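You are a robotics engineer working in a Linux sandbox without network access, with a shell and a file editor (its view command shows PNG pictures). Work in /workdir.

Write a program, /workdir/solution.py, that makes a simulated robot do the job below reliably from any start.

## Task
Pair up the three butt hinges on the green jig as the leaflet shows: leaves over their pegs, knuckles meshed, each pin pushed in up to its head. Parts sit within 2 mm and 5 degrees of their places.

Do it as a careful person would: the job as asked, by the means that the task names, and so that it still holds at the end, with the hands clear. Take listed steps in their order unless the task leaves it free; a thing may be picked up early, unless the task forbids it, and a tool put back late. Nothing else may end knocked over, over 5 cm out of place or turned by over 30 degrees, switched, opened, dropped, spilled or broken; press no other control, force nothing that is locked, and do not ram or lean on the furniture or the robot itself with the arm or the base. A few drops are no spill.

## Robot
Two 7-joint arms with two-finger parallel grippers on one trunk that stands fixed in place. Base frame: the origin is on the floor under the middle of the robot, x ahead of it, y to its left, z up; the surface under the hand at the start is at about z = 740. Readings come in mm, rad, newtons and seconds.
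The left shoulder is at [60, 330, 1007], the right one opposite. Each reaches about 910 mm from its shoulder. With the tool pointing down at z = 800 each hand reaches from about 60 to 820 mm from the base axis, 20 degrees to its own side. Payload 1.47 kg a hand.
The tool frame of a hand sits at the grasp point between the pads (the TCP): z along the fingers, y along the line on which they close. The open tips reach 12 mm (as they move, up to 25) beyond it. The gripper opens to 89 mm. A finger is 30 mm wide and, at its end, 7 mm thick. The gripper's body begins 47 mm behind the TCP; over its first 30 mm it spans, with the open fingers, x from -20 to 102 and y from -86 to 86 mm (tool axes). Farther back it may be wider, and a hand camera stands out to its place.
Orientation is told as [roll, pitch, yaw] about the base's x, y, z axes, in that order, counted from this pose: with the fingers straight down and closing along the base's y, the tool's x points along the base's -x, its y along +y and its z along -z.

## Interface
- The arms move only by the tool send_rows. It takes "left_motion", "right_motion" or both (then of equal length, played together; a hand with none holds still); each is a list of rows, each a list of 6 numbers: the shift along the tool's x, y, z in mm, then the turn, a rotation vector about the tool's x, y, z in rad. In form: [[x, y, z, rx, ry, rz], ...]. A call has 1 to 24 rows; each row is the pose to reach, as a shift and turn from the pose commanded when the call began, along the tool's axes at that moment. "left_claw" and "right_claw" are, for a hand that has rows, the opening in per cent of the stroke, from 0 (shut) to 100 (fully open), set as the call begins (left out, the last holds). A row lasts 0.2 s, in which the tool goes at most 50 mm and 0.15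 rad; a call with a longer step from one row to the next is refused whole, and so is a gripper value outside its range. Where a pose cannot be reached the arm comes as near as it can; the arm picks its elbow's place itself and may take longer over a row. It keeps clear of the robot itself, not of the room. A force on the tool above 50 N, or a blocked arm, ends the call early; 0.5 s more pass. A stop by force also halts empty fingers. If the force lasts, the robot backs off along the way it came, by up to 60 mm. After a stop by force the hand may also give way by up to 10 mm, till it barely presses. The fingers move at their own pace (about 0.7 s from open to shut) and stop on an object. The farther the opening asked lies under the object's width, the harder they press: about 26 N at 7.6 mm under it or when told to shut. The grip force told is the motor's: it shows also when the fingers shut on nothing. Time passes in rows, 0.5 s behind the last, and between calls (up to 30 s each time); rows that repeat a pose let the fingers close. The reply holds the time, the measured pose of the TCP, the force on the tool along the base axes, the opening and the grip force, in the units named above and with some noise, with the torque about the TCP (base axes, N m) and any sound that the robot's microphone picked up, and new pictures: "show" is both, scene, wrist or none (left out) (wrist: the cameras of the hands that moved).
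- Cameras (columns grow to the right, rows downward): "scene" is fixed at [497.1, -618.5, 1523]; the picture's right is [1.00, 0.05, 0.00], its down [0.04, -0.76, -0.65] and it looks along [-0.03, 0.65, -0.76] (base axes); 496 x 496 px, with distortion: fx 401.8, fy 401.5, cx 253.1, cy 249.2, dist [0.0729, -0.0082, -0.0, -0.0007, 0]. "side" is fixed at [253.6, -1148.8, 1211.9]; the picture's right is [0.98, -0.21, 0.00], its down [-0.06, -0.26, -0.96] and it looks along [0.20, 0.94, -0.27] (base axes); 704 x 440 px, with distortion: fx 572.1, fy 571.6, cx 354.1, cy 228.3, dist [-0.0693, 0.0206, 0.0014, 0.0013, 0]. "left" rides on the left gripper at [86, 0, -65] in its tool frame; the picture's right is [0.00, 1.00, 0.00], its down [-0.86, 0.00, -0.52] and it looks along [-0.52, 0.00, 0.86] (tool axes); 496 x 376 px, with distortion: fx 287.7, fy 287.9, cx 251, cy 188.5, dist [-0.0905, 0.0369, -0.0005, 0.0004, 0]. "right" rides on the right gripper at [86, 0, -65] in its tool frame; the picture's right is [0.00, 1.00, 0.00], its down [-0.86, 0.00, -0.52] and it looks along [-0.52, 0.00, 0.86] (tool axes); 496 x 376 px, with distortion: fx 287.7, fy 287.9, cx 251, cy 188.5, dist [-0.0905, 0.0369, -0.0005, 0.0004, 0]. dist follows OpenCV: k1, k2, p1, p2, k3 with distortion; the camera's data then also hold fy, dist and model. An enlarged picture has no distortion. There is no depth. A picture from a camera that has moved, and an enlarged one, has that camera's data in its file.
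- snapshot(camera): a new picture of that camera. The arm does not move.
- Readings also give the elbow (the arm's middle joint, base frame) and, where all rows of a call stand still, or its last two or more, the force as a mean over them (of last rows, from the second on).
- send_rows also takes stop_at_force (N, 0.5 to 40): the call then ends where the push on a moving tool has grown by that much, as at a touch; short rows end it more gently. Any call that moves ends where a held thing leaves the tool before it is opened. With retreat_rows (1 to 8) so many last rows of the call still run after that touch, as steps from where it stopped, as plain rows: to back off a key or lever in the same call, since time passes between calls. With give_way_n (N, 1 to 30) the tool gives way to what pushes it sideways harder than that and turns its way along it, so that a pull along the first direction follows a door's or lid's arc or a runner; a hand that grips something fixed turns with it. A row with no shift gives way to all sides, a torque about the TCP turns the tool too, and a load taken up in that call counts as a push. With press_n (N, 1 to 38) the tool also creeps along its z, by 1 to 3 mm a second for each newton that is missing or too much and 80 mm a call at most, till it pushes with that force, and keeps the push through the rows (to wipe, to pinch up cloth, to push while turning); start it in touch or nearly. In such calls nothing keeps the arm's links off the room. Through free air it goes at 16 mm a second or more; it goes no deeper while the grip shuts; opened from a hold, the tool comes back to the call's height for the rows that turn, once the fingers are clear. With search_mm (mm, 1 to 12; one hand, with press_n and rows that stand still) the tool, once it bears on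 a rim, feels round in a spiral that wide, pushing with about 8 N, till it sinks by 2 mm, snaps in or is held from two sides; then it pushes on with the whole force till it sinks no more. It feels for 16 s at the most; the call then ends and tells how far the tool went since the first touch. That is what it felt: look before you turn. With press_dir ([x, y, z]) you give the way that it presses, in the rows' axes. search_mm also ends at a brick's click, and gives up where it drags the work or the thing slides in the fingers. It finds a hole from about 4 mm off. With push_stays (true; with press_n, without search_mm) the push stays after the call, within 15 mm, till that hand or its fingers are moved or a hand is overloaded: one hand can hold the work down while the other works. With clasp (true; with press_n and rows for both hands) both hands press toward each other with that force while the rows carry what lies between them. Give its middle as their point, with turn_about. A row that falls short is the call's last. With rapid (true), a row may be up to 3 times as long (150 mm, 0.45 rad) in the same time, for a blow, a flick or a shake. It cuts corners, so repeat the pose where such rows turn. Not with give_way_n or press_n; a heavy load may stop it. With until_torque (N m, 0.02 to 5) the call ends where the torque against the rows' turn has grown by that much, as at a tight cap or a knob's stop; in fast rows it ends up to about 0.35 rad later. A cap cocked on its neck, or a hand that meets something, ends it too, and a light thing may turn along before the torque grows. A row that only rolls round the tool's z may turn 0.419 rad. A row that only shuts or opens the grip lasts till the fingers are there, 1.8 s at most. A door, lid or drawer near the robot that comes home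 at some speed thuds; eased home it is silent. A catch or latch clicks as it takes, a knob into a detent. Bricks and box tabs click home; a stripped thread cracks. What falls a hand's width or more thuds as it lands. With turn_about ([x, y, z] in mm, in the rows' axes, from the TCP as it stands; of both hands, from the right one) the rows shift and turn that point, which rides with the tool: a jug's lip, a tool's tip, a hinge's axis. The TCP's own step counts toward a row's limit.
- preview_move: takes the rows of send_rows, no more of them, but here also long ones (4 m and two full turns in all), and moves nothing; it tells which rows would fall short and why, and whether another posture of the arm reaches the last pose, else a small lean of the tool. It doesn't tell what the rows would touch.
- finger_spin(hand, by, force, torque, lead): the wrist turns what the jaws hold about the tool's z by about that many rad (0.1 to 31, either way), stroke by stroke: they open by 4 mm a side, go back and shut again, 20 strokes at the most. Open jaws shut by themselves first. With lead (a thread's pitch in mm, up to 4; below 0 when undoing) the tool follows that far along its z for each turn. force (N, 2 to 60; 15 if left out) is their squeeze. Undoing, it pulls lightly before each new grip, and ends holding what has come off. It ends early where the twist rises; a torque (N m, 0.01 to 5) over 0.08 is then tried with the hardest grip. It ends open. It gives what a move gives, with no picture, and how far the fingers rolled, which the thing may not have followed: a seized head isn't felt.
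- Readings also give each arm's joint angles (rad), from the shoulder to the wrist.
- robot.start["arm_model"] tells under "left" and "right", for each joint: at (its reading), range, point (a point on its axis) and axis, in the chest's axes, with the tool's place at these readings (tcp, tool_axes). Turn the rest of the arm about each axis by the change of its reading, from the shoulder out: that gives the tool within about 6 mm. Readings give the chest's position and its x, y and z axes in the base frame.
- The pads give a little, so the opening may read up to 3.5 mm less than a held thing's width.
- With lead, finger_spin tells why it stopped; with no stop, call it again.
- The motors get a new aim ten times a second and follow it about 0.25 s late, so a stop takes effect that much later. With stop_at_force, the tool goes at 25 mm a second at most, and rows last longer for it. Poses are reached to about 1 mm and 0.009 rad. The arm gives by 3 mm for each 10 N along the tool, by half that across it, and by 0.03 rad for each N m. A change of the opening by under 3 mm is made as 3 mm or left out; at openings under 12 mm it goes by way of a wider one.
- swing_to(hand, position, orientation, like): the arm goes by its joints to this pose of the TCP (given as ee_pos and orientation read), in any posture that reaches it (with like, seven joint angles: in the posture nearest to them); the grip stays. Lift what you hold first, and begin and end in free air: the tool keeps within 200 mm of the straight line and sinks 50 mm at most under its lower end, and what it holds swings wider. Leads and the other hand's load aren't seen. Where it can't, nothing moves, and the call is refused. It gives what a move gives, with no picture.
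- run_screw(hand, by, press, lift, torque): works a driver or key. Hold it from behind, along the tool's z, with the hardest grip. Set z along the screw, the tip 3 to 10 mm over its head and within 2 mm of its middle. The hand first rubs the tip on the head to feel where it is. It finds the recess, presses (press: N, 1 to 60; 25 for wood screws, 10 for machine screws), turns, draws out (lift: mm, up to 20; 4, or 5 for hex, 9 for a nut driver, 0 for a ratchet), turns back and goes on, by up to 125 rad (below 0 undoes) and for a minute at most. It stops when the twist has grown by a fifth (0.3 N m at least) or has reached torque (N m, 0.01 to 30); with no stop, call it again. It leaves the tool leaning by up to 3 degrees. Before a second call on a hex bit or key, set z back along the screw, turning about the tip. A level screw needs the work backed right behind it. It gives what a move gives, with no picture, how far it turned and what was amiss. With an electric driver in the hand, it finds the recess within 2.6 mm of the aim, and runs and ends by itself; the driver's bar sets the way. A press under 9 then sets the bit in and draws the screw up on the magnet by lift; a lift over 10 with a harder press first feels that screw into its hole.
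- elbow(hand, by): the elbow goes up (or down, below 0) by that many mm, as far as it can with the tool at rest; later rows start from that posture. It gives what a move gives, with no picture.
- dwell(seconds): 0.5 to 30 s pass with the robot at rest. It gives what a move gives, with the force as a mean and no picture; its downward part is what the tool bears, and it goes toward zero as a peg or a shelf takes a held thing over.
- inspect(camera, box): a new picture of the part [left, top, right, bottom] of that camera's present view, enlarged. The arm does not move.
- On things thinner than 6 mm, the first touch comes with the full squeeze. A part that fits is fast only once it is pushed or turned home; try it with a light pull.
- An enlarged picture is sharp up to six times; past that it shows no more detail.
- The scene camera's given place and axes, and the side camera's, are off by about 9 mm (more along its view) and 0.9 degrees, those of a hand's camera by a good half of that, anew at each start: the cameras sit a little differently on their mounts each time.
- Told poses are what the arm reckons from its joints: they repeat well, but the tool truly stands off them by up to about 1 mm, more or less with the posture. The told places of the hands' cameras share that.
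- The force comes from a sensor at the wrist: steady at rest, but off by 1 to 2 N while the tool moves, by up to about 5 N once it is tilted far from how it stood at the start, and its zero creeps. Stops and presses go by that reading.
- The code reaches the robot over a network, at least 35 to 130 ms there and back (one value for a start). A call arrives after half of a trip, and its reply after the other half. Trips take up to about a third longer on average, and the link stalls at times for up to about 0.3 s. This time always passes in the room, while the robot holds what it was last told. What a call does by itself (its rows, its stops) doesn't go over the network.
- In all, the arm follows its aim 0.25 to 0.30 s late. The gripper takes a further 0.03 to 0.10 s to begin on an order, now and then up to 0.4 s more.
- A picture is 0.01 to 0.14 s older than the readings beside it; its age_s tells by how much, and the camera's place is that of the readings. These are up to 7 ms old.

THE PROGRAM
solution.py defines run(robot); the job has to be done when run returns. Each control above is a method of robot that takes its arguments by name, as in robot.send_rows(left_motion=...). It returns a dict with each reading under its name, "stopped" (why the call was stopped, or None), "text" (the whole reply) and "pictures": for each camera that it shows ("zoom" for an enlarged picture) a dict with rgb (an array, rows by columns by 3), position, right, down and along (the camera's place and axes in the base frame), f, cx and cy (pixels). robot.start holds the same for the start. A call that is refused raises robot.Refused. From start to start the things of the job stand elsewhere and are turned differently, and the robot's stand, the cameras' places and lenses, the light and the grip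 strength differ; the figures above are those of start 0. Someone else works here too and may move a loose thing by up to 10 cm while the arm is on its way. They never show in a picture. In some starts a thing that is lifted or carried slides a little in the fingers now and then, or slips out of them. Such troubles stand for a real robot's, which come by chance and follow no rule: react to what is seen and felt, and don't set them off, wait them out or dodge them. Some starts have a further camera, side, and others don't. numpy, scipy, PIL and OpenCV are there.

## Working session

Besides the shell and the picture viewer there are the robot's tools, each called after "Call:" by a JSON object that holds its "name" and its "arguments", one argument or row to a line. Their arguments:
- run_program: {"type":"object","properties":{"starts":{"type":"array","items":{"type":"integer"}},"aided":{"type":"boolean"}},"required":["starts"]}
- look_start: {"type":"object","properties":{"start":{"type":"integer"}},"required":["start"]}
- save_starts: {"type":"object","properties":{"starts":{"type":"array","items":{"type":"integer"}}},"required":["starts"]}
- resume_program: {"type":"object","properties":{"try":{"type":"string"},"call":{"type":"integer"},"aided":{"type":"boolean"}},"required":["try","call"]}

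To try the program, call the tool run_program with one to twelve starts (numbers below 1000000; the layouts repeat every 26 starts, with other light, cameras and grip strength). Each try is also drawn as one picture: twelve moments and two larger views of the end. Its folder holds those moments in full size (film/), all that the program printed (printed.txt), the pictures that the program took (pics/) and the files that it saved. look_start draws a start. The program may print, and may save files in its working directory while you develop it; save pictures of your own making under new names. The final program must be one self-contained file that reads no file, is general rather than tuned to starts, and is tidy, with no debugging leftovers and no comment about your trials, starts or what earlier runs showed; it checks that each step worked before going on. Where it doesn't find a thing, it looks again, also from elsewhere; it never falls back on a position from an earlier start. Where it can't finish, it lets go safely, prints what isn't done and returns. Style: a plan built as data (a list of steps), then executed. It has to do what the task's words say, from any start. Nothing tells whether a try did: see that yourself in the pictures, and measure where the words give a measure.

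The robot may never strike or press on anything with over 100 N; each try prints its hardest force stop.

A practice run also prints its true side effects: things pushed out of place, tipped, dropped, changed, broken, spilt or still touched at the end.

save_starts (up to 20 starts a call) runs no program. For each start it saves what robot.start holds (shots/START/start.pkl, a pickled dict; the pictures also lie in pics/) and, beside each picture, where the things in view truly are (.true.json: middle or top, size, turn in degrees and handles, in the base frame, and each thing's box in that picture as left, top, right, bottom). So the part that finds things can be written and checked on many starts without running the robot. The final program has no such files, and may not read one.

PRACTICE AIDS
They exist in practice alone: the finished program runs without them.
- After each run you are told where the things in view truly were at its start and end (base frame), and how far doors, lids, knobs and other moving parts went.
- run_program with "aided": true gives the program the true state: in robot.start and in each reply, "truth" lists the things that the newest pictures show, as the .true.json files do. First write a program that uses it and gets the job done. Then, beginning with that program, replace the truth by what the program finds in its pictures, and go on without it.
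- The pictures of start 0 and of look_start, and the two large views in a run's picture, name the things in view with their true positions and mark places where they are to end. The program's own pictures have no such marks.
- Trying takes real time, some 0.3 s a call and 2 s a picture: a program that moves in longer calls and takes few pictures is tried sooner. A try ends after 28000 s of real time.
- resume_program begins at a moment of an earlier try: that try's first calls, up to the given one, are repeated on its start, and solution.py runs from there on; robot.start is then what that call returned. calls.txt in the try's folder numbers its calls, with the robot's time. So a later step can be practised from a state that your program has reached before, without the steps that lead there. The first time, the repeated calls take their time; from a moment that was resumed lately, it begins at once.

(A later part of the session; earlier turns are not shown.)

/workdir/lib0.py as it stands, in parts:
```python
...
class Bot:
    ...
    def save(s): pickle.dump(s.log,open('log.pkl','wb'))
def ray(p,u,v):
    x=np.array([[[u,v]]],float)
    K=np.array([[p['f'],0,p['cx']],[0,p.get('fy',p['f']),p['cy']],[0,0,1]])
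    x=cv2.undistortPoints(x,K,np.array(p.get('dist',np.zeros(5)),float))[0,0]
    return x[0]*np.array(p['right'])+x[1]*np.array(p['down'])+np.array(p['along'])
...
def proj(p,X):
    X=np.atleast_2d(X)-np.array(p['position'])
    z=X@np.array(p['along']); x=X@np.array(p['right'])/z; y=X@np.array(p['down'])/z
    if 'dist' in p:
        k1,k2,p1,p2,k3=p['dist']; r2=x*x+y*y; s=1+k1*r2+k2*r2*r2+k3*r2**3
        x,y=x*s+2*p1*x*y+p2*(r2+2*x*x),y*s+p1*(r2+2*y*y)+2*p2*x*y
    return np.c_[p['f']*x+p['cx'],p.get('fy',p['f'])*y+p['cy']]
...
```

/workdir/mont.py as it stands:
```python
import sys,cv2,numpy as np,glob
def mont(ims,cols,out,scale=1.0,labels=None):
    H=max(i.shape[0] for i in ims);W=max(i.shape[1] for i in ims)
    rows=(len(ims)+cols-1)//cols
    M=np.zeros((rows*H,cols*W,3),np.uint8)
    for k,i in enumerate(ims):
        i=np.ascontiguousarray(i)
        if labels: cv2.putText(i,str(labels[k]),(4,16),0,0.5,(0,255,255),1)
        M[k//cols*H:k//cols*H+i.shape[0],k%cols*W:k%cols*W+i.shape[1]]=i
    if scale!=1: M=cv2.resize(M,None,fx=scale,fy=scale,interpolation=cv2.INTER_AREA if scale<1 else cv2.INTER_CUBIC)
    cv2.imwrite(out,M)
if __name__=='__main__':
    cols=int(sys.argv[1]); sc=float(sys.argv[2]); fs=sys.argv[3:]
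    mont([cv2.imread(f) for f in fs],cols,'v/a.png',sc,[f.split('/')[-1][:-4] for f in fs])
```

View /workdir/v/a.png

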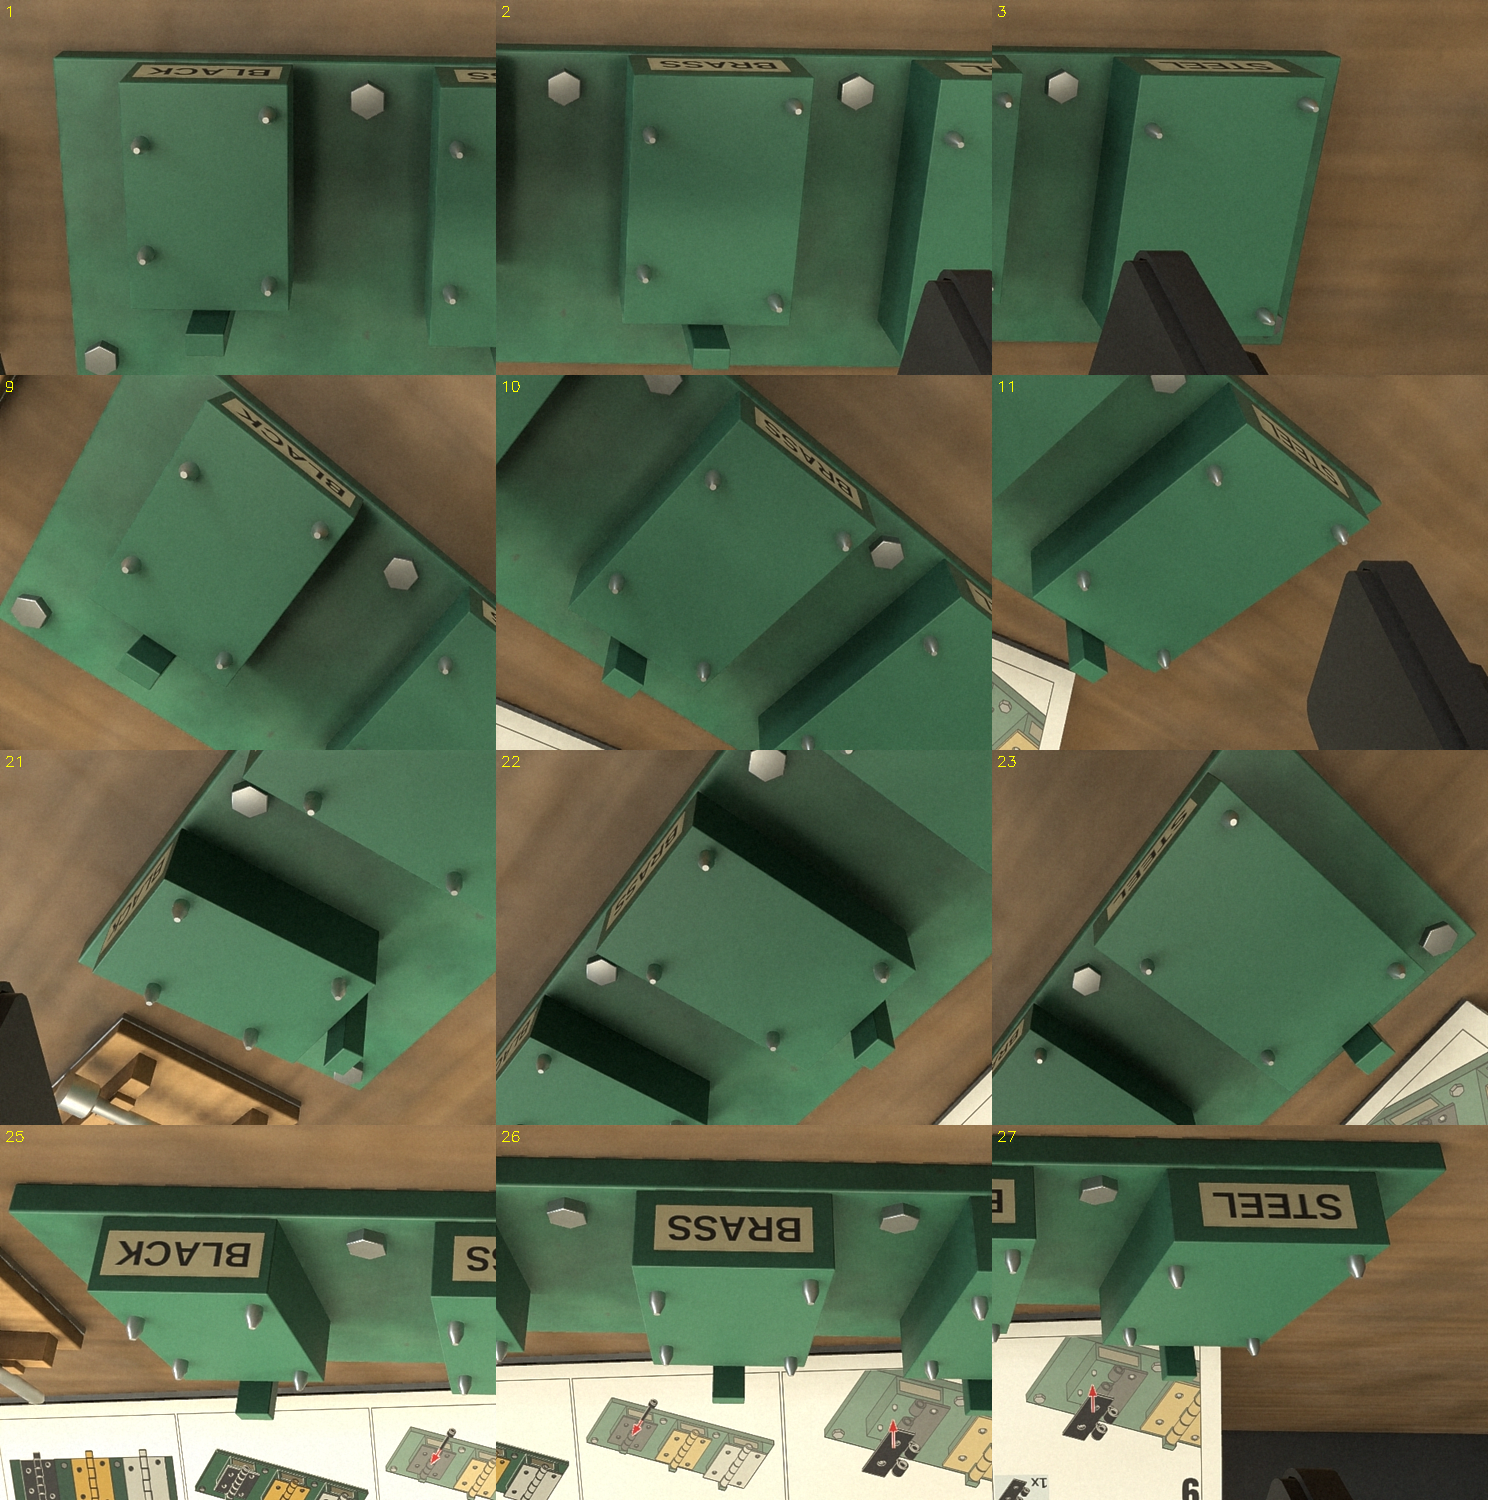

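View /workdir/v/b.png

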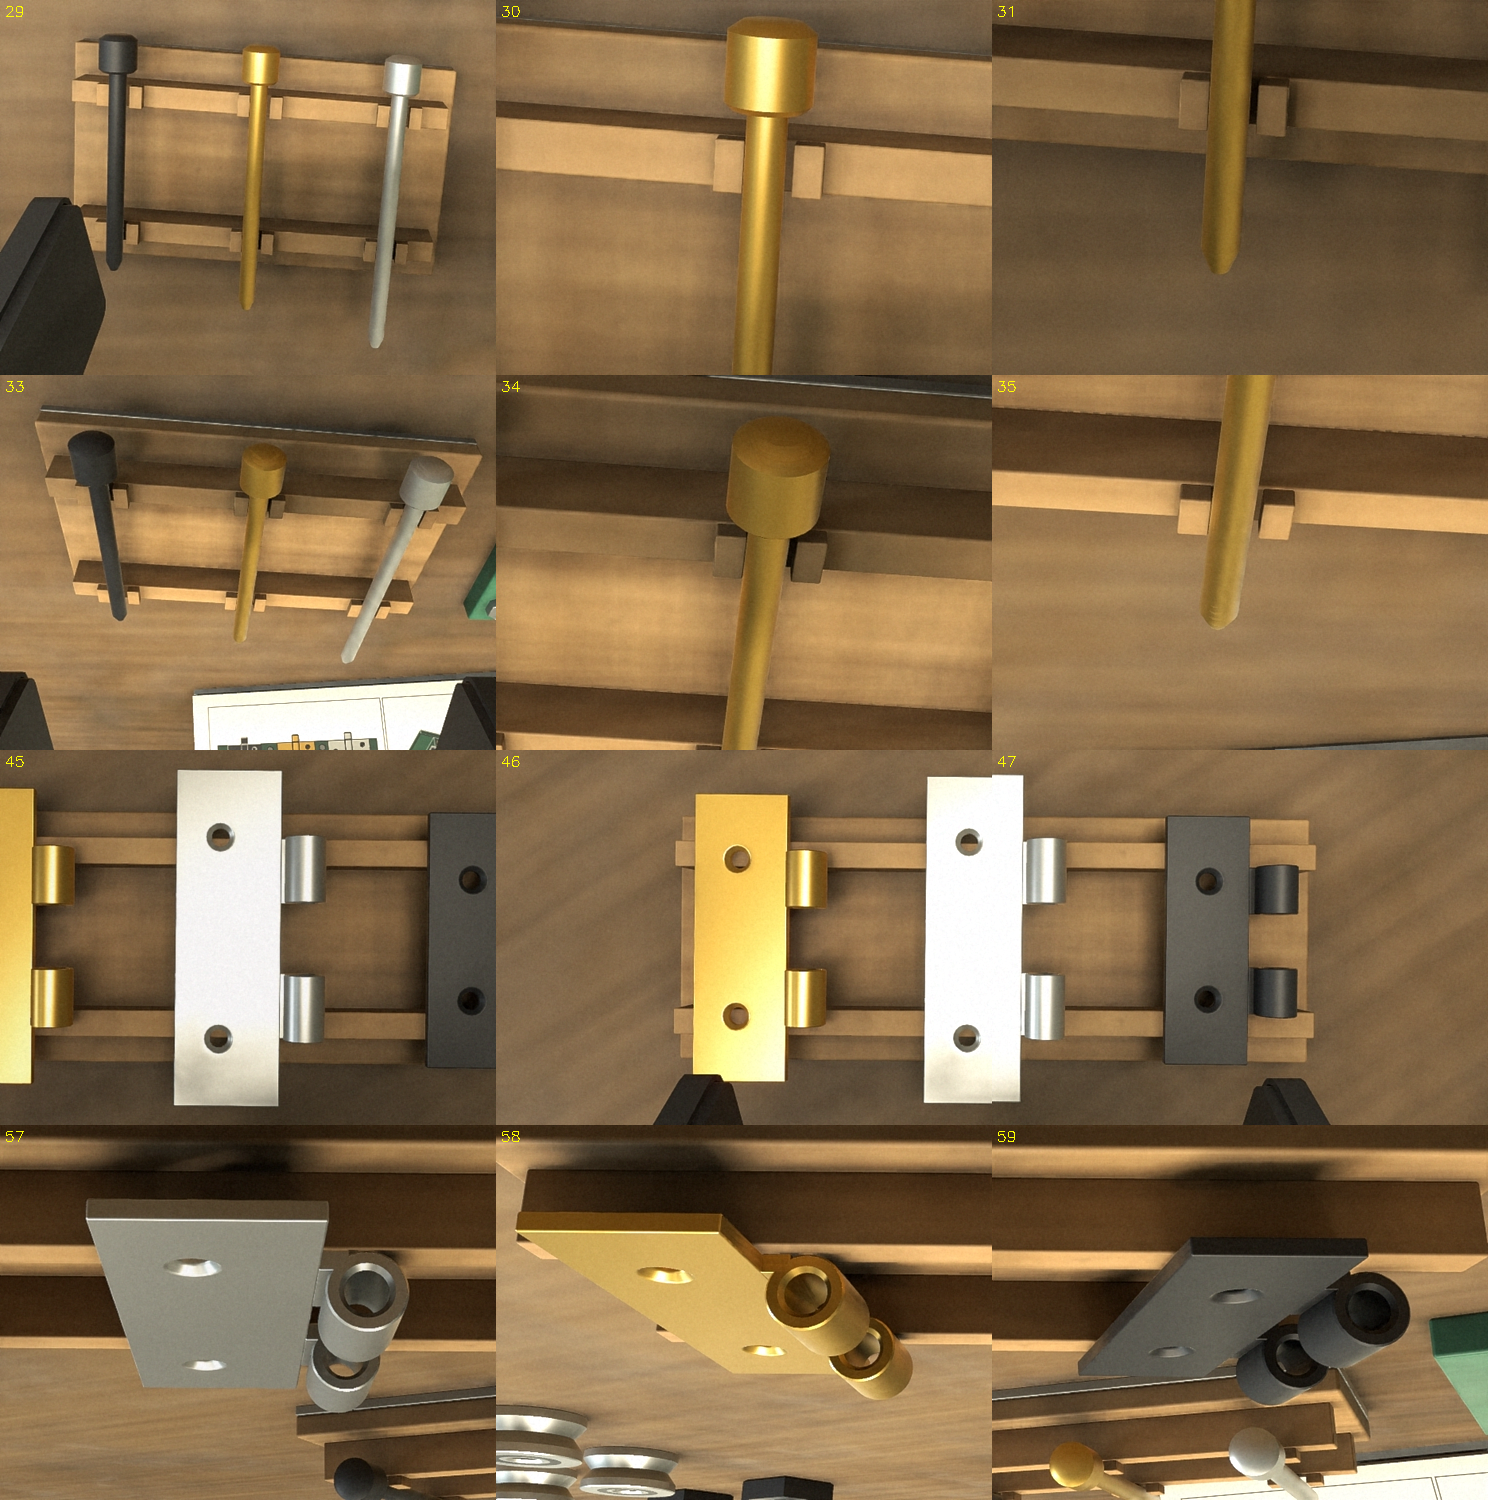

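```bash
cd /workdir; cat > ba0.py <<'E'
from lib0 import *
from scipy.optimize import least_squares
L=pickle.load(open('geo0.pkl','rb'))
# nominal camera in tool frame from readings
for i in (0,4,8,28,44,60):
    l=L[i];p=l['pic'];P,R=l['pose']
    print(R.T@(p['position']-P),np.round(R.T@np.array([p['right'],p['down'],p['along']]).T,4).T.tolist())
sift=cv2.SIFT_create(contrastThreshold=0.008)
F=[]
for l in L:
    g=cv2.cvtColor(l['pic']['rgb'],cv2.COLOR_RGB2GRAY)
    k,d=sift.detectAndCompute(g,None); F.append((np.array([q.pt for q in k]),d))
def rays(p,uv):
    K=np.array([[p['f'],0,p['cx']],[0,p.get('fy',p['f']),p['cy']],[0,0,1]])
    x=cv2.undistortPoints(uv[:,None].astype(float),K,np.array(p.get('dist',np.zeros(5)),float))[:,0]
    x=np.c_[x,np.ones(len(x))]; return x/np.linalg.norm(x,axis=1)[:,None]
M=[]
bf=cv2.BFMatcher()
for i in range(len(L)):
  for j in range(i):
    if L[i]['tag']==L[j]['tag'] or L[i]['tag'][:3]!=L[j]['tag'][:3]: continue
    m=[a for a,b in bf.knnMatch(F[i][1],F[j][1],k=2) if a.distance<0.72*b.distance]
    if len(m)<5: continue
    M.append((i,j,rays(L[i]['pic'],F[i][0][[a.queryIdx for a in m]]),rays(L[j]['pic'],F[j][0][[a.trainIdx for a in m]])))
print(len(M),sum(len(m[2]) for m in M))
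def cam(p,x):
    C=np.array([p['right'],p['down'],p['along']]).T
    return np.array(p['position'])+C@x[:3],C@Rot.from_rotvec(x[3:6]).as_matrix()
def res(x,keep=None):
    out=[]
    for i,j,a,b in M:
        o1,C1=cam(L[i]['pic'],x);o2,C2=cam(L[j]['pic'],x)
        a=a@C1.T;b=b@C2.T;n=np.cross(a,b);n/=np.linalg.norm(n,axis=1)[:,None]
        out.append(n@(o2-o1))
    r=np.concatenate(out)
    return r if keep is None else r[keep]
x=np.zeros(6)
for sc in (3,1,.3):
    r=res(x);keep=abs(r)<sc*4
    x=least_squares(res,x,args=(keep,),loss='cauchy',f_scale=sc,x_scale=[1,1,1,.01,.01,.01]).x
    r=res(x);print(x,keep.sum(),np.median(abs(r[keep])))
np.save('he0.npy',x)
E
python3 ba0.py
```

```text
[ 86.8881525   -0.16849513 -64.73677908] [[0.0001, 1.0, -0.0006], [-0.855, -0.0002, -0.5187], [-0.5187, 0.0006, 0.855]]
[ 86.8902818   -0.14683529 -65.10696866] [[-0.0004, 1.0, -0.0001], [-0.855, -0.0004, -0.5188], [-0.5188, -0.0, 0.855]]
[ 8.70615359e+01 -6.24061378e-02 -6.50490205e+01] [[0.0009, 1.0, 0.0007], [-0.8556, 0.0011, -0.5175], [-0.5174, -0.0001, 0.8557]]
[ 86.90118299  -0.38549756 -64.87908589] [[-0.0015, 1.0, 0.0002], [-0.8552, -0.0012, -0.5183], [-0.5183, -0.001, 0.8552]]
[ 86.80046801  -0.50920048 -64.97222074] [[0.0013, 1.0, -0.0002], [-0.8549, 0.001, -0.5189], [-0.5189, 0.0008, 0.8548]]
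[ 87.44181599   0.55255925 -64.28906201] [[0.0001, 1.0, 0.0009], [-0.8546, 0.0006, -0.5192], [-0.5192, -0.0007, 0.8546]]
574 14030
[-1.92713711 -1.81485567 -1.88896284 -0.00928809  0.00680315 -0.01853606] 4900 1.105108885970357
[-1.71426095 -1.97656062 -5.82034659 -0.00655103  0.0058757  -0.01762884] 3590 0.6160091956643593
[-1.26096867e+00 -1.95309275e+00 -5.94304732e+00 -5.40812068e-03
  3.60607280e-03 -1.39520133e-02] 2658 0.3917205103792456
```

```bash
cd /workdir; cat > tri.py <<'E'
from lib0 import *
L=pickle.load(open('geo0.pkl','rb')); x=np.load('he0.npy')
def cal(p):
    C=np.array([p['right'],p['down'],p['along']]).T; q=dict(p); q['position']=np.array(p['position'])+C@x[:3]; C=C@Rot.from_rotvec(x[3:6]).as_matrix()
    q['right'],q['down'],q['along']=C.T; return q
def tri(name,*obs):
    A=np.zeros((3,3));b=np.zeros(3);Ls=[]
    for i,u,v in obs:
        p=cal(L[i]['pic']);d=ray(p,u,v);d/=np.linalg.norm(d);Q=np.eye(3)-np.outer(d,d);A+=Q;b+=Q@p['position'];Ls.append((Q,p['position']))
    X=np.linalg.solve(A,b);print(name,X.round(1),[round(float(np.linalg.norm(Q@(X-o))),1) for Q,o in Ls])
tri('blk TFR',(25,88,165),(1,120,82),(9,211,27))
tri('blk TFL',(25,266,167),(1,288,84),(9,355,140))
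tri('blk TBL',(25,325,255),(1,288,309),(21,375,236))
tri('blk BFL',(25,277,94),(1,293,67),(21,184,79))
tri('base FR top',(25,11,84),(1,54,58))
tri('base FL top',(27,453,44),(3,347,56))
tri('base BL top',(23,484,186),(3,288,343))
tri('blk post TFR',(25,235,283),(1,187,334))
tri('blk post TBL',(25,273,294),(1,223,356))
tri('blk peg RF',(25,131,213),(1,137,150),(9,184,98))
tri('blk peg LF',(25,253,202),(1,266,117),(9,317,156))
tri('blk peg RB',(25,178,254),(1,143,258),(9,127,194))
tri('blk peg LB',(25,299,265),(1,268,290),(9,223,291))
tri('br TFR',(26,137,141),(2,132,72),(22,101,203))
tri('br TFL',(26,338,143),(2,317,77),(22,197,73))
tri('br TBL',(26,312,242),(2,293,325),(22,419,218))
tri('br peg RF',(26,160,189),(2,156,139),(22,156,228))
tri('br peg LF',(26,316,178),(2,302,110),(22,209,117))
tri('br peg RB',(26,170,239),(2,149,278),(22,277,297))
tri('br peg LB',(26,295,249),(2,284,309),(22,389,227))
tri('br post TFR',(26,217,268),(2,198,348))
tri('st TFR',(27,182,116),(3,147,73),(23,102,193))
tri('st TFL',(27,398,118),(3,335,77),(23,229,33))
tri('st TBL',(27,283,222),(23,431,219))
tri('st peg RF',(27,186,163),(3,167,134),(23,156,219))
tri('st peg LF',(27,367,153),(3,324,108),(23,242,72))
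tri('st peg RB',(27,139,221),(23,280,311))
tri('st peg LB',(27,262,230),(3,286,323),(23,411,224))
tri('bolt',(25,366,122),(1,367,101),(9,400,199))
tri('bolt',(26,403,97),(2,361,93),(22,271,15))
tri('bolt',(1,100,360),(9,29,237))
E
python3 tri.py
```

```text
blk TFR [614.1 -82.4 774.6] [0.2, 0.4, 0.3]
blk TFL [613.8 -33.5 774.2] [0.6, 0.3, 0.8]
blk TBL [688.9 -32.9 774.4] [0.8, 0.8, 0.5]
blk BFL [615.3 -33.4 750.4] [0.2, 0.2, 0.1]
base FR top [ 614.1 -109.8  749.5] [0.5, 0.5]
base FL top [612.1 188.5 749.9] [1.1, 1.1]
base BL top [733.6 189.9 747.5] [0.7, 0.7]
blk post TFR [691.5 -63.9 784.7] [0.1, 0.1]
blk post TBL [697.9 -52.2 786.6] [0.4, 0.4]
blk peg RF [633.  -77.3 781.3] [0.2, 0.1, 0.3]
blk peg LF [622.4 -39.3 781.1] [1.1, 0.2, 1.0]
blk peg RB [667.9 -76.6 782. ] [0.6, 0.5, 0.4]
blk peg LB [677.8 -38.6 781.9] [0.5, 0.5, 0.1]
br TFR [614.7  11.6 773.7] [1.4, 1.8, 0.6]
br TFL [614.2  68.  773.6] [0.6, 0.7, 0.5]
br TBL [700.3  68.9 774.6] [1.3, 1.4, 0.6]
br peg RF [632.9  18.3 780.8] [0.6, 0.7, 0.8]
br peg LF [622.8  62.3 780.8] [0.7, 0.8, 0.1]
br peg RB [681.   18.4 780.7] [0.6, 0.7, 0.4]
br peg LB [691.4  62.9 780.2] [0.5, 0.5, 0.5]
br post TFR [703.7  34.7 784.6] [0.4, 0.4]
st TFR [613.7 107.2 773.4] [1.1, 1.6, 0.9]
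st TFL [613.8 168.8 773.6] [0.9, 0.7, 0.5]
st TBL [706.7 171.4 777.7] [2.7, 2.7]
st peg RF [632.3 113.2 780.6] [1.0, 1.4, 0.7]
st peg LF [622.5 163.2 780.6] [1.0, 1.2, 0.4]
st peg RB [692.3 114.3 781.4] [0.3, 0.3]
st peg LB [702.3 163.9 781. ] [0.2, 0.2, 0.2]
bolt [625.4  -9.4 753.5] [0.5, 0.3, 0.3]
bolt [625.2  89.  753.8] [0.8, 0.4, 0.4]
bolt [719.  -99.6 757.2] [0.0, 0.0]
```

```bash
cd /workdir; cat > geofit.py <<'E'
from lib0 import *
from scipy.ndimage import map_coordinates
from mont import mont
E3=np.eye(3)
def box(lo,hi): return ('box',np.array(lo,float),np.array(hi,float))
def cone(p,ax,length,r0,r1=None,ends=(1,1)): return ('cone',np.array(p,float),ax,length,r0,r0 if r1 is None else r1,ends)
def ring(p,ax,r): return ('ring',np.array(p,float),ax,r)
def planes(s,eps=0.15):
    if s[0]=='box': return np.r_[E3,-E3],np.r_[s[2],-s[1]]-eps
    _,p,ax,l,r0,r1,_=s; a=E3[ax];u=E3[(ax+1)%3];v=E3[(ax+2)%3]
    t=np.arange(20)*2*np.pi/20; n=np.outer(np.cos(t),u)+np.outer(np.sin(t),v)+a*(r0-r1)/l
    return np.r_[n,[a,-a]],np.r_[n@p+r0*.987,a@p+l,-a@p]-eps
def hidden(X,eye,solids):
    D=eye-X;h=np.zeros(len(X),bool)
    for n,d in solids:
        a=d-X@n.T;b=D@n.T;t=a/np.where(abs(b)<1e-9,1e-9,b)
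        h|=np.maximum(np.where(b<0,t,0).max(1),0)<np.where(b>=0,t,1).min(1)
    return h
def edges(shape,eye,n=14):
    X=[];T=[];t=(np.arange(n)+.5)/n
    def line(a,b,k=n):
        t=(np.arange(k)+1)/(k+1);X.append(a+np.outer(t,b-a));T.append(np.tile((b-a)/np.linalg.norm(b-a),(k,1)))
    def circ(p,ax,r):
        u=E3[(ax+1)%3];v=E3[(ax+2)%3];c,s=np.cos(t*2*np.pi),np.sin(t*2*np.pi)
        X.append(p+r*(np.outer(c,u)+np.outer(s,v)));T.append(np.outer(-s,u)+np.outer(c,v))
    for s in shape:
        if s[0]=='box':
            for ax in range(3):
                for i in (1,2):
                    for j in (1,2):
                        a=s[1].copy();a[(ax+1)%3]=s[i][(ax+1)%3];a[(ax+2)%3]=s[j][(ax+2)%3];b=a.copy();b[ax]=s[2][ax];line(a,b,n if ax<2 else 4)
        elif s[0]=='ring': circ(*s[1:])
        else:
            _,p,ax,l,r0,r1,ends=s;a=E3[ax];e=eye-p;h=e@a;e=e-h*a;d=np.linalg.norm(e);e/=d;f=np.cross(a,e)
            c=np.clip((r0+(r1-r0)*h/l)/d,-.999,.999);sn=np.sqrt(1-c*c)
            for g in (1,-1):
                w=c*e+g*sn*f;line(p+r0*w,p+l*a+r1*w,8)
            if ends[0]:circ(p,ax,r0)
            if ends[1]:circ(p+l*a,ax,r1)
    return np.vstack(X),np.vstack(T)
def search(img,uv,nrm,R):
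    s=np.arange(-R-1,R+1.01,.5);tg=np.c_[-nrm[:,1],nrm[:,0]];prof=0
    for k in(-1.5,0,1.5):
        P=uv[:,None]+s[None,:,None]*nrm[:,None]+k*tg[:,None]
        prof=prof+cv2.remap(img,P[...,0].astype('f'),P[...,1].astype('f'),cv2.INTER_LINEAR,borderMode=cv2.BORDER_REPLICATE)/3
    g=np.linalg.norm(prof[:,2:]-prof[:,:-2],axis=2);s=s[1:-1]
    pk=(g[:,1:-1]>=g[:,2:])&(g[:,1:-1]>g[:,:-2]);sc=np.where(pk,np.sqrt(g[:,1:-1])*np.exp(-.5*(s[1:-1]/(R*.8))**2),0)
    i=sc.argmax(1)+1;r=np.arange(len(uv));a,b,c=g[r,i-1],g[r,i],g[r,i+1]
    return s[i]+.5*np.clip(.5*(a-c)/np.minimum(a-2*b+c,-1e-6),-.5,.5),b*pk[r,i-1]
def camof(p,v):
    C=np.array([p['right'],p['down'],p['along']]).T; q=dict(p); q['position']=np.array(p['position'])+C@v[:3]; C=C@Rot.from_rotvec(v[3:6]).as_matrix()
    q['right'],q['down'],q['along']=C.T; return q
def solve(P,sig,model,views,radii,draw=None,extra=None):
    """P dict; model(P,view)->(cam,[(shape,R,t)])"""
    keys=list(sig);P0=dict(P)
    imgs=[cv2.GaussianBlur(v['pic']['rgb'].astype('f'),(0,0),.7) for v in views]
    def pts(P,v,vis=False):
        cam,objs=model(P,v);Xs=[];Ts=[]
        for sh,R,t in objs:
            X,T=edges(sh,R.T@(cam['position']-t));Xs.append(X@R.T+t);Ts.append(T@R.T)
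        X=np.vstack(Xs);T=np.vstack(Ts);uv=proj(cam,X)
        if not vis:return uv
        h=np.zeros(len(X),bool)
        for sh,R,t in objs: h|=hidden((X-t)@R,R.T@(cam['position']-t),[planes(s) for s in sh if s[0]!='ring'])
        d=proj(cam,X+.1*T)-uv;ln=np.linalg.norm(d,axis=1);d/=ln[:,None]
        ok=~h&(uv>4).all(1)&(uv<[492,372]).all(1)&((X-cam['position'])@cam['along']>20)
        return uv,np.c_[-d[:,1],d[:,0]],ok
    for R in radii:
        H=np.diag([1/sig[k]**2 for k in keys]);g=np.array([(P0[k]-P[k])/sig[k]**2 for k in keys]);al=[];ims=[]
        for v,img in zip(views,imgs):
            uv,n,ok=pts(P,v,True)
            if ok.sum()<5:continue
            r,st=search(img,uv[ok],n[ok],R);w=np.clip(st/8,0,1)**2*(st>2)/(1+(r/(R/3))**2)**2
            J=np.zeros((ok.sum(),len(keys)))
            for j,k in enumerate(keys):
                if k.startswith('v:') and k.split(':')[1]!=v['tag']:continue
                Q=dict(P);e=sig[k]*1e-3;Q[k]+=e;J[:,j]=((pts(Q,v)-uv)[ok]*n[ok]).sum(1)/e
            H+=J.T@(J*w[:,None]);g+=J.T@(w*r);al.append(r[st>4])
            im=cv2.resize(v['pic']['rgb'][...,::-1],None,fx=2,fy=2,interpolation=cv2.INTER_CUBIC)
            for q,rr,s in zip(uv[ok],r,st):cv2.circle(im,(int(q[0]*2+1),int(q[1]*2+1)),1,(0,255,0) if abs(rr)<.8 and s>2 else (0,0,255),-1)
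            ims.append(im)
        d=np.linalg.solve(H,g)
        for k,e in zip(keys,d):P[k]+=e
        print(R,'med',np.median(abs(np.concatenate(al))).round(3))
    print({k:round(float(P[k]),2 if sig[k]>.2 else 4) for k in keys if not k.startswith('v:')})
    return ims
def Rz(a):return Rot.from_rotvec([0,0,a]).as_matrix()
def addviews(P,sig,views,s=.5,sr=.002):
    for t in {v['tag'] for v in views}:
        for i in range(6):P[f'v:{t}:{i}']=0.;sig[f'v:{t}:{i}']=s if i<3 else sr
def vcam(P,v): return camof(v['pic'],np.array([P[f'h{i}']+P.get(f"v:{v['tag']}:{i}",0) for i in range(6)]))
E
cat > gjig.py <<'E'
from geofit import *
L=pickle.load(open('geo0.pkl','rb'));he=np.load('he0.npy')
views=[l for l in L if l['tag'].startswith('jig') and 'dist' not in l['pic']]
P=dict(x=612.7,y=40.3,z=740.,yaw=0.006,top=34.,base=10.,bx0=1.,bx1=121.,by0=-150.,by1=150.,f=1.,b=1.,bw=6.,pw=5.,p0=3.,p1=11.,pt=46.,pr=2.4,pr1=1.,ph=7.5,ph0=3.,e3=10.,e2=20.,y0=98.,y2=-98.,o0=25.,o1=22.,o2=19.,L0=100.,L1=88.,L2=76.)
sig={k:2. for k in P};sig['yaw']=.02;sig['z']=3.;sig['L0']=sig['L1']=sig['L2']=1e-3;sig['top']=1e-3
for i in range(6):P[f'h{i}']=he[i];sig[f'h{i}']=5 if i<3 else .02
addviews(P,sig,views)
def model(P,v):
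    sh=[box([P['bx0'],P['by0'],0],[P['bx1'],P['by1'],P['base']])]
    for i,y in enumerate((P['y0'],0,P['y2'])):
        o=P[f'o{i}'];Ln=P[f'L{i}'];t=P['top']
        sh.append(box([P['f'],y-o-P['bw'],P['base']],[Ln-P['b'],y+o+P['bw'],t]))
        sh.append(box([Ln+P['p0'],y-P['pw'],P['base']],[Ln+P['p1'],y+P['pw'],P['pt']]))
        for x,s in((P['e3'],1),(Ln-P['e3'],1),(P['e2'],-1),(Ln-P['e2'],-1)):
            sh+=[cone([x,y+s*o,t],2,P['ph0'],P['pr'],ends=(1,0)),cone([x,y+s*o,t+P['ph0']],2,P['ph']-P['ph0'],P['pr'],P['pr1'],ends=(0,1))]
    return vcam(P,v),[(sh,Rz(P['yaw']),np.array([P['x'],P['y'],P['z']]))]
ims=solve(P,sig,model,views,[10,8,6,4,3,2,2,2])
for t in sorted({v['tag'] for v in views}):print(t,[round(float(P[f'v:{t}:{i}']),2 if i<3 else 4) for i in range(6)])
mont([ims[i] for i in(0,7,18,20)],2,'v/a.png',.8)
pickle.dump(P,open('gjig.pkl','wb'))
E
time python3 gjig.py
```

```text
10 med 2.132
8 med 1.037
6 med 0.776
4 med 0.566
3 med 0.434
2 med 0.358
2 med 0.333
2 med 0.318
{'x': 612.93, 'y': 40.37, 'z': 739.7, 'yaw': -0.0015, 'top': 34.0, 'base': 10.11, 'bx0': 0.02, 'bx1': 119.6, 'by0': -150.22, 'by1': 149.97, 'f': 0.89, 'b': 0.01, 'bw': 5.91, 'pw': 5.93, 'p0': 1.37, 'p1': 9.12, 'pt': 45.92, 'pr': 2.34, 'pr1': 0.86, 'ph': 6.68, 'ph0': 2.25, 'e3': 9.89, 'e2': 19.92, 'y0': 98.41, 'y2': -98.37, 'o0': 25.1, 'o1': 22.08, 'o2': 19.06, 'L0': 100.0, 'L1': 88.0, 'L2': 76.0, 'h0': -0.64, 'h1': -1.69, 'h2': -6.22, 'h3': -0.0031, 'h4': 0.0025, 'h5': -0.0091}
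jig0 [0.23, 0.23, -0.35, 0.0011, 0.0007, -0.001]
jig1 [0.31, 0.09, 0.32, -0.0005, 0.0002, 0.0013]
jig2 [0.11, 0.18, -0.05, -0.0015, 0.0012, 0.0017]
jig3 [0.2, -0.31, 0.03, -0.0013, 0.0009, 0.0015]
jig4 [-0.11, 0.04, -0.08, 0.0007, -0.0015, -0.0009]
jig5 [-0.29, 0.05, -0.21, 0.0005, -0.0006, -0.0011]
jig6 [-0.45, -0.28, 0.34, 0.001, -0.0009, -0.0014]
real	0m24.398s
user	0m41.431s
sys	0m0.335s
```

View /workdir/v/a.png

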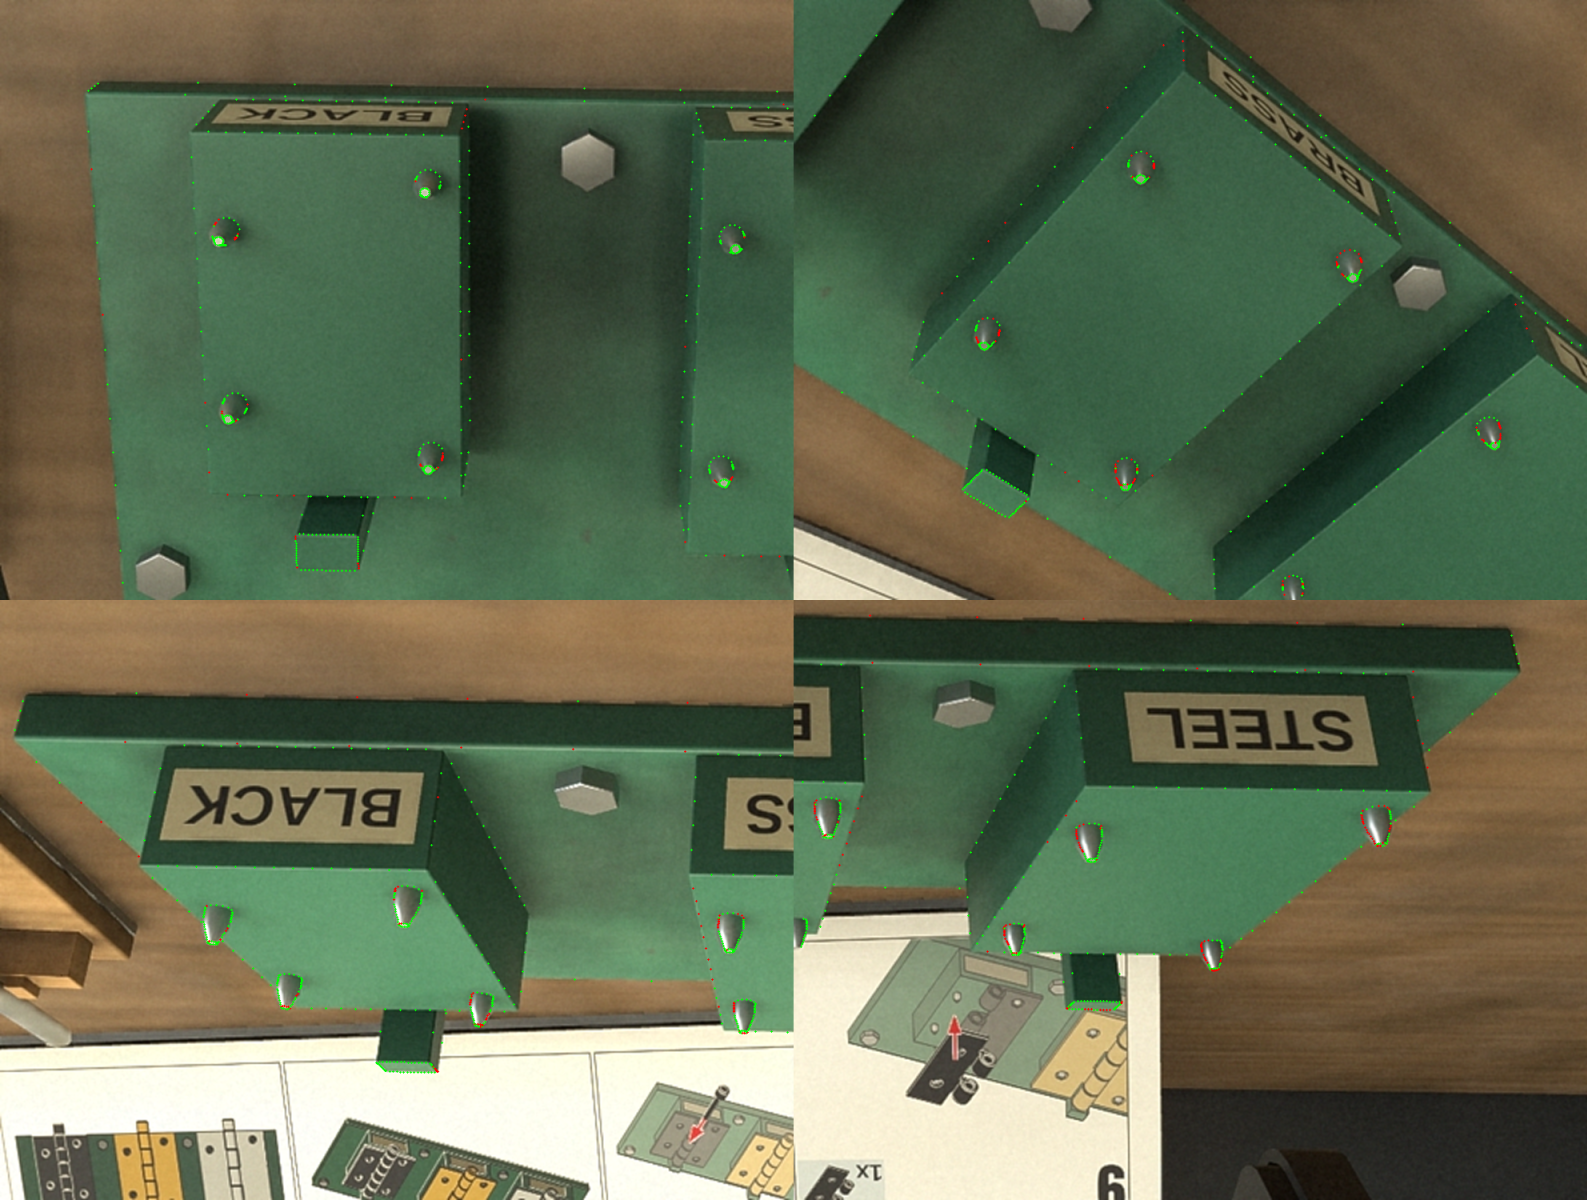

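```bash
cd /workdir; sed -i "s/^addviews(P,sig,views)/for k in ('e3','e2','y0','y2','o0','o1','o2'):sig[k]=1e-3\naddviews(P,sig,views)/" gjig.py; python3 gjig.py | tail -8
cat > gleaf.py <<'E'
from geofit import *
import sys
L=pickle.load(open('geo0.pkl','rb'));J=pickle.load(open('gjig.pkl','rb'))
kind=sys.argv[1]
views=[l for l in L if l['tag'].startswith(kind) and 'dist' not in l['pic']]
if kind=='two': C=[(466,-189),(426,-249),(505,-129)];yaw=np.radians(-33);sg=-1;bc=(466,-189)
else: C=[(378,135),(448,260),(413,198)];yaw=np.radians(-29);sg=1;bc=(413,198)
P=dict(z=762.,t=2.5,inner=7.,R=6.,kz=6.,gap=.4,hr=2.7,cr=4.,bore=3.4,cham=4.5,bx=bc[0],by=bc[1],byaw=yaw,bl=100.,bw=40.,bt=8.,b0=1.5,rl=104.,r0=21.,r1=29.,W0=38.,W1=35.,W2=32.)
sig={k:2. for k in P};sig['byaw']=.02
for i,W in enumerate((38,35,32)):
    c=np.array([*C[i],0])-Rz(yaw)@[0,sg*(W-6)/2,0]
    P[f'x{i}'],P[f'y{i}'],P[f'a{i}']=c[0],c[1],yaw;sig[f'x{i}']=sig[f'y{i}']=2.;sig[f'a{i}']=.02
for i in range(6):P[f'h{i}']=J[f'h{i}'];sig[f'h{i}']=.3 if i<3 else .002
addviews(P,sig,views)
def model(P,v):
    objs=[]
    for i,(Ln,o) in enumerate(((100,25),(88,22),(76,19))):
        W=P[f'W{i}'];ys=sorted((sg*P['inner'],sg*W));p=Ln/5
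        sh=[box([-Ln/2,ys[0],0],[Ln/2,ys[1],P['t']])]
        for k in ((0,2,4) if sg>0 else (1,3)):
            a=-Ln/2+k*p+(P['gap'] if k else 0);b=-Ln/2+(k+1)*p-(P['gap'] if k<4 else 0)
            sh+=[cone([a,0,P['kz']],0,b-a,P['R']),ring([a-.2,0,P['kz']],0,P['cham'])]
        for x in(-1,1):
            x*=Ln/2-(10 if sg>0 else 20);sh+=[ring([x,sg*o,P['t']],2,P['cr'])]
        objs.append((sh,Rz(P[f'a{i}']),np.array([P[f'x{i}'],P[f'y{i}'],P['z']])))
    sh=[box([-P['bw'],-P['bl'],P['b0']],[P['bw'],P['bl'],P['bt']]),box([P['r0'],-P['rl'],P['bt']],[P['r1'],P['rl'],22]),box([-P['r1'],-P['rl'],P['bt']],[-P['r0'],P['rl'],22])]
    objs.append((sh,Rz(P['byaw']),np.array([P['bx'],P['by'],P['z']-22])))
    return vcam(P,v),objs
ims=solve(P,sig,model,views,[10,8,6,4,3,2,2,2])
mont([ims[i] for i in(0,5,7,-3)],2,f'v/{kind}.png',.8)
E
python3 gleaf.py two | tail -2 & python3 gleaf.py three | tail -2; wait
```

```text
{'x': 613.0, 'y': 40.35, 'z': 739.79, 'yaw': -0.0013, 'top': 34.0, 'base': 10.2, 'bx0': 0.21, 'bx1': 119.34, 'by0': -149.66, 'by1': 149.39, 'f': 1.05, 'b': 0.17, 'bw': 5.88, 'pw': 5.89, 'p0': 1.19, 'p1': 8.92, 'pt': 45.88, 'pr': 2.33, 'pr1': 0.86, 'ph': 6.64, 'ph0': 2.4, 'e3': 10.0, 'e2': 20.0, 'y0': 98.0, 'y2': -98.0, 'o0': 25.0, 'o1': 22.0, 'o2': 19.0, 'L0': 100.0, 'L1': 88.0, 'L2': 76.0, 'h0': -0.64, 'h1': -1.62, 'h2': -5.26, 'h3': -0.0033, 'h4': 0.0026, 'h5': -0.0091}
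jig0 [0.36, 0.29, -0.25, 0.0009, 0.0008, -0.0011]
jig1 [0.28, 0.06, 0.24, -0.0006, 0.0002, 0.0013]
jig2 [0.1, 0.14, -0.07, -0.0015, 0.0009, 0.0015]
jig3 [0.19, -0.3, -0.0, -0.0011, 0.0006, 0.0014]
jig4 [-0.18, 0.03, -0.11, 0.0007, -0.0011, -0.0007]
jig5 [-0.32, 0.08, -0.23, 0.0007, -0.0003, -0.0009]
jig6 [-0.43, -0.3, 0.44, 0.001, -0.0011, -0.0014]
2 med 0.365
{'z': 761.45, 't': 2.93, 'inner': 6.91, 'R': 5.96, 'kz': 6.04, 'gap': 0.69, 'hr': 2.7, 'cr': 4.06, 'bore': 3.4, 'cham': 5.76, 'bx': 411.4, 'by': 196.1, 'byaw': -0.5094, 'bl': 97.37, 'bw': 39.98, 'bt': 9.51, 'b0': 2.11, 'rl': 102.28, 'r0': 22.13, 'r1': 29.97, 'W0': 37.88, 'W1': 34.95, 'W2': 32.03, 'x0': 369.42, 'y0': 120.94, 'a0': -0.509, 'x1': 440.64, 'y1': 248.35, 'a1': -0.5079, 'x2': 406.12, 'y2': 186.53, 'a2': -0.5091, 'h0': -0.62, 'h1': -1.71, 'h2': -5.31, 'h3': -0.0035, 'h4': 0.0025, 'h5': -0.0094}
2 med 0.324
{'z': 762.07, 't': 2.76, 'inner': 6.95, 'R': 6.0, 'kz': 5.86, 'gap': 0.63, 'hr': 2.7, 'cr': 4.14, 'bore': 3.4, 'cham': 4.09, 'bx': 464.68, 'by': -190.03, 'byaw': -0.5784, 'bl': 98.71, 'bw': 39.89, 'bt': 8.92, 'b0': 2.33, 'rl': 102.55, 'r0': 22.15, 'r1': 29.93, 'W0': 38.08, 'W1': 35.04, 'W2': 31.95, 'x0': 474.31, 'y0': -175.35, 'a0': -0.5784, 'x1': 434.03, 'y1': -237.09, 'a1': -0.5777, 'x2': 512.03, 'y2': -117.43, 'a2': -0.5785, 'h0': -0.59, 'h1': -1.52, 'h2': -5.44, 'h3': -0.0025, 'h4': 0.0012, 'h5': -0.0104}
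```

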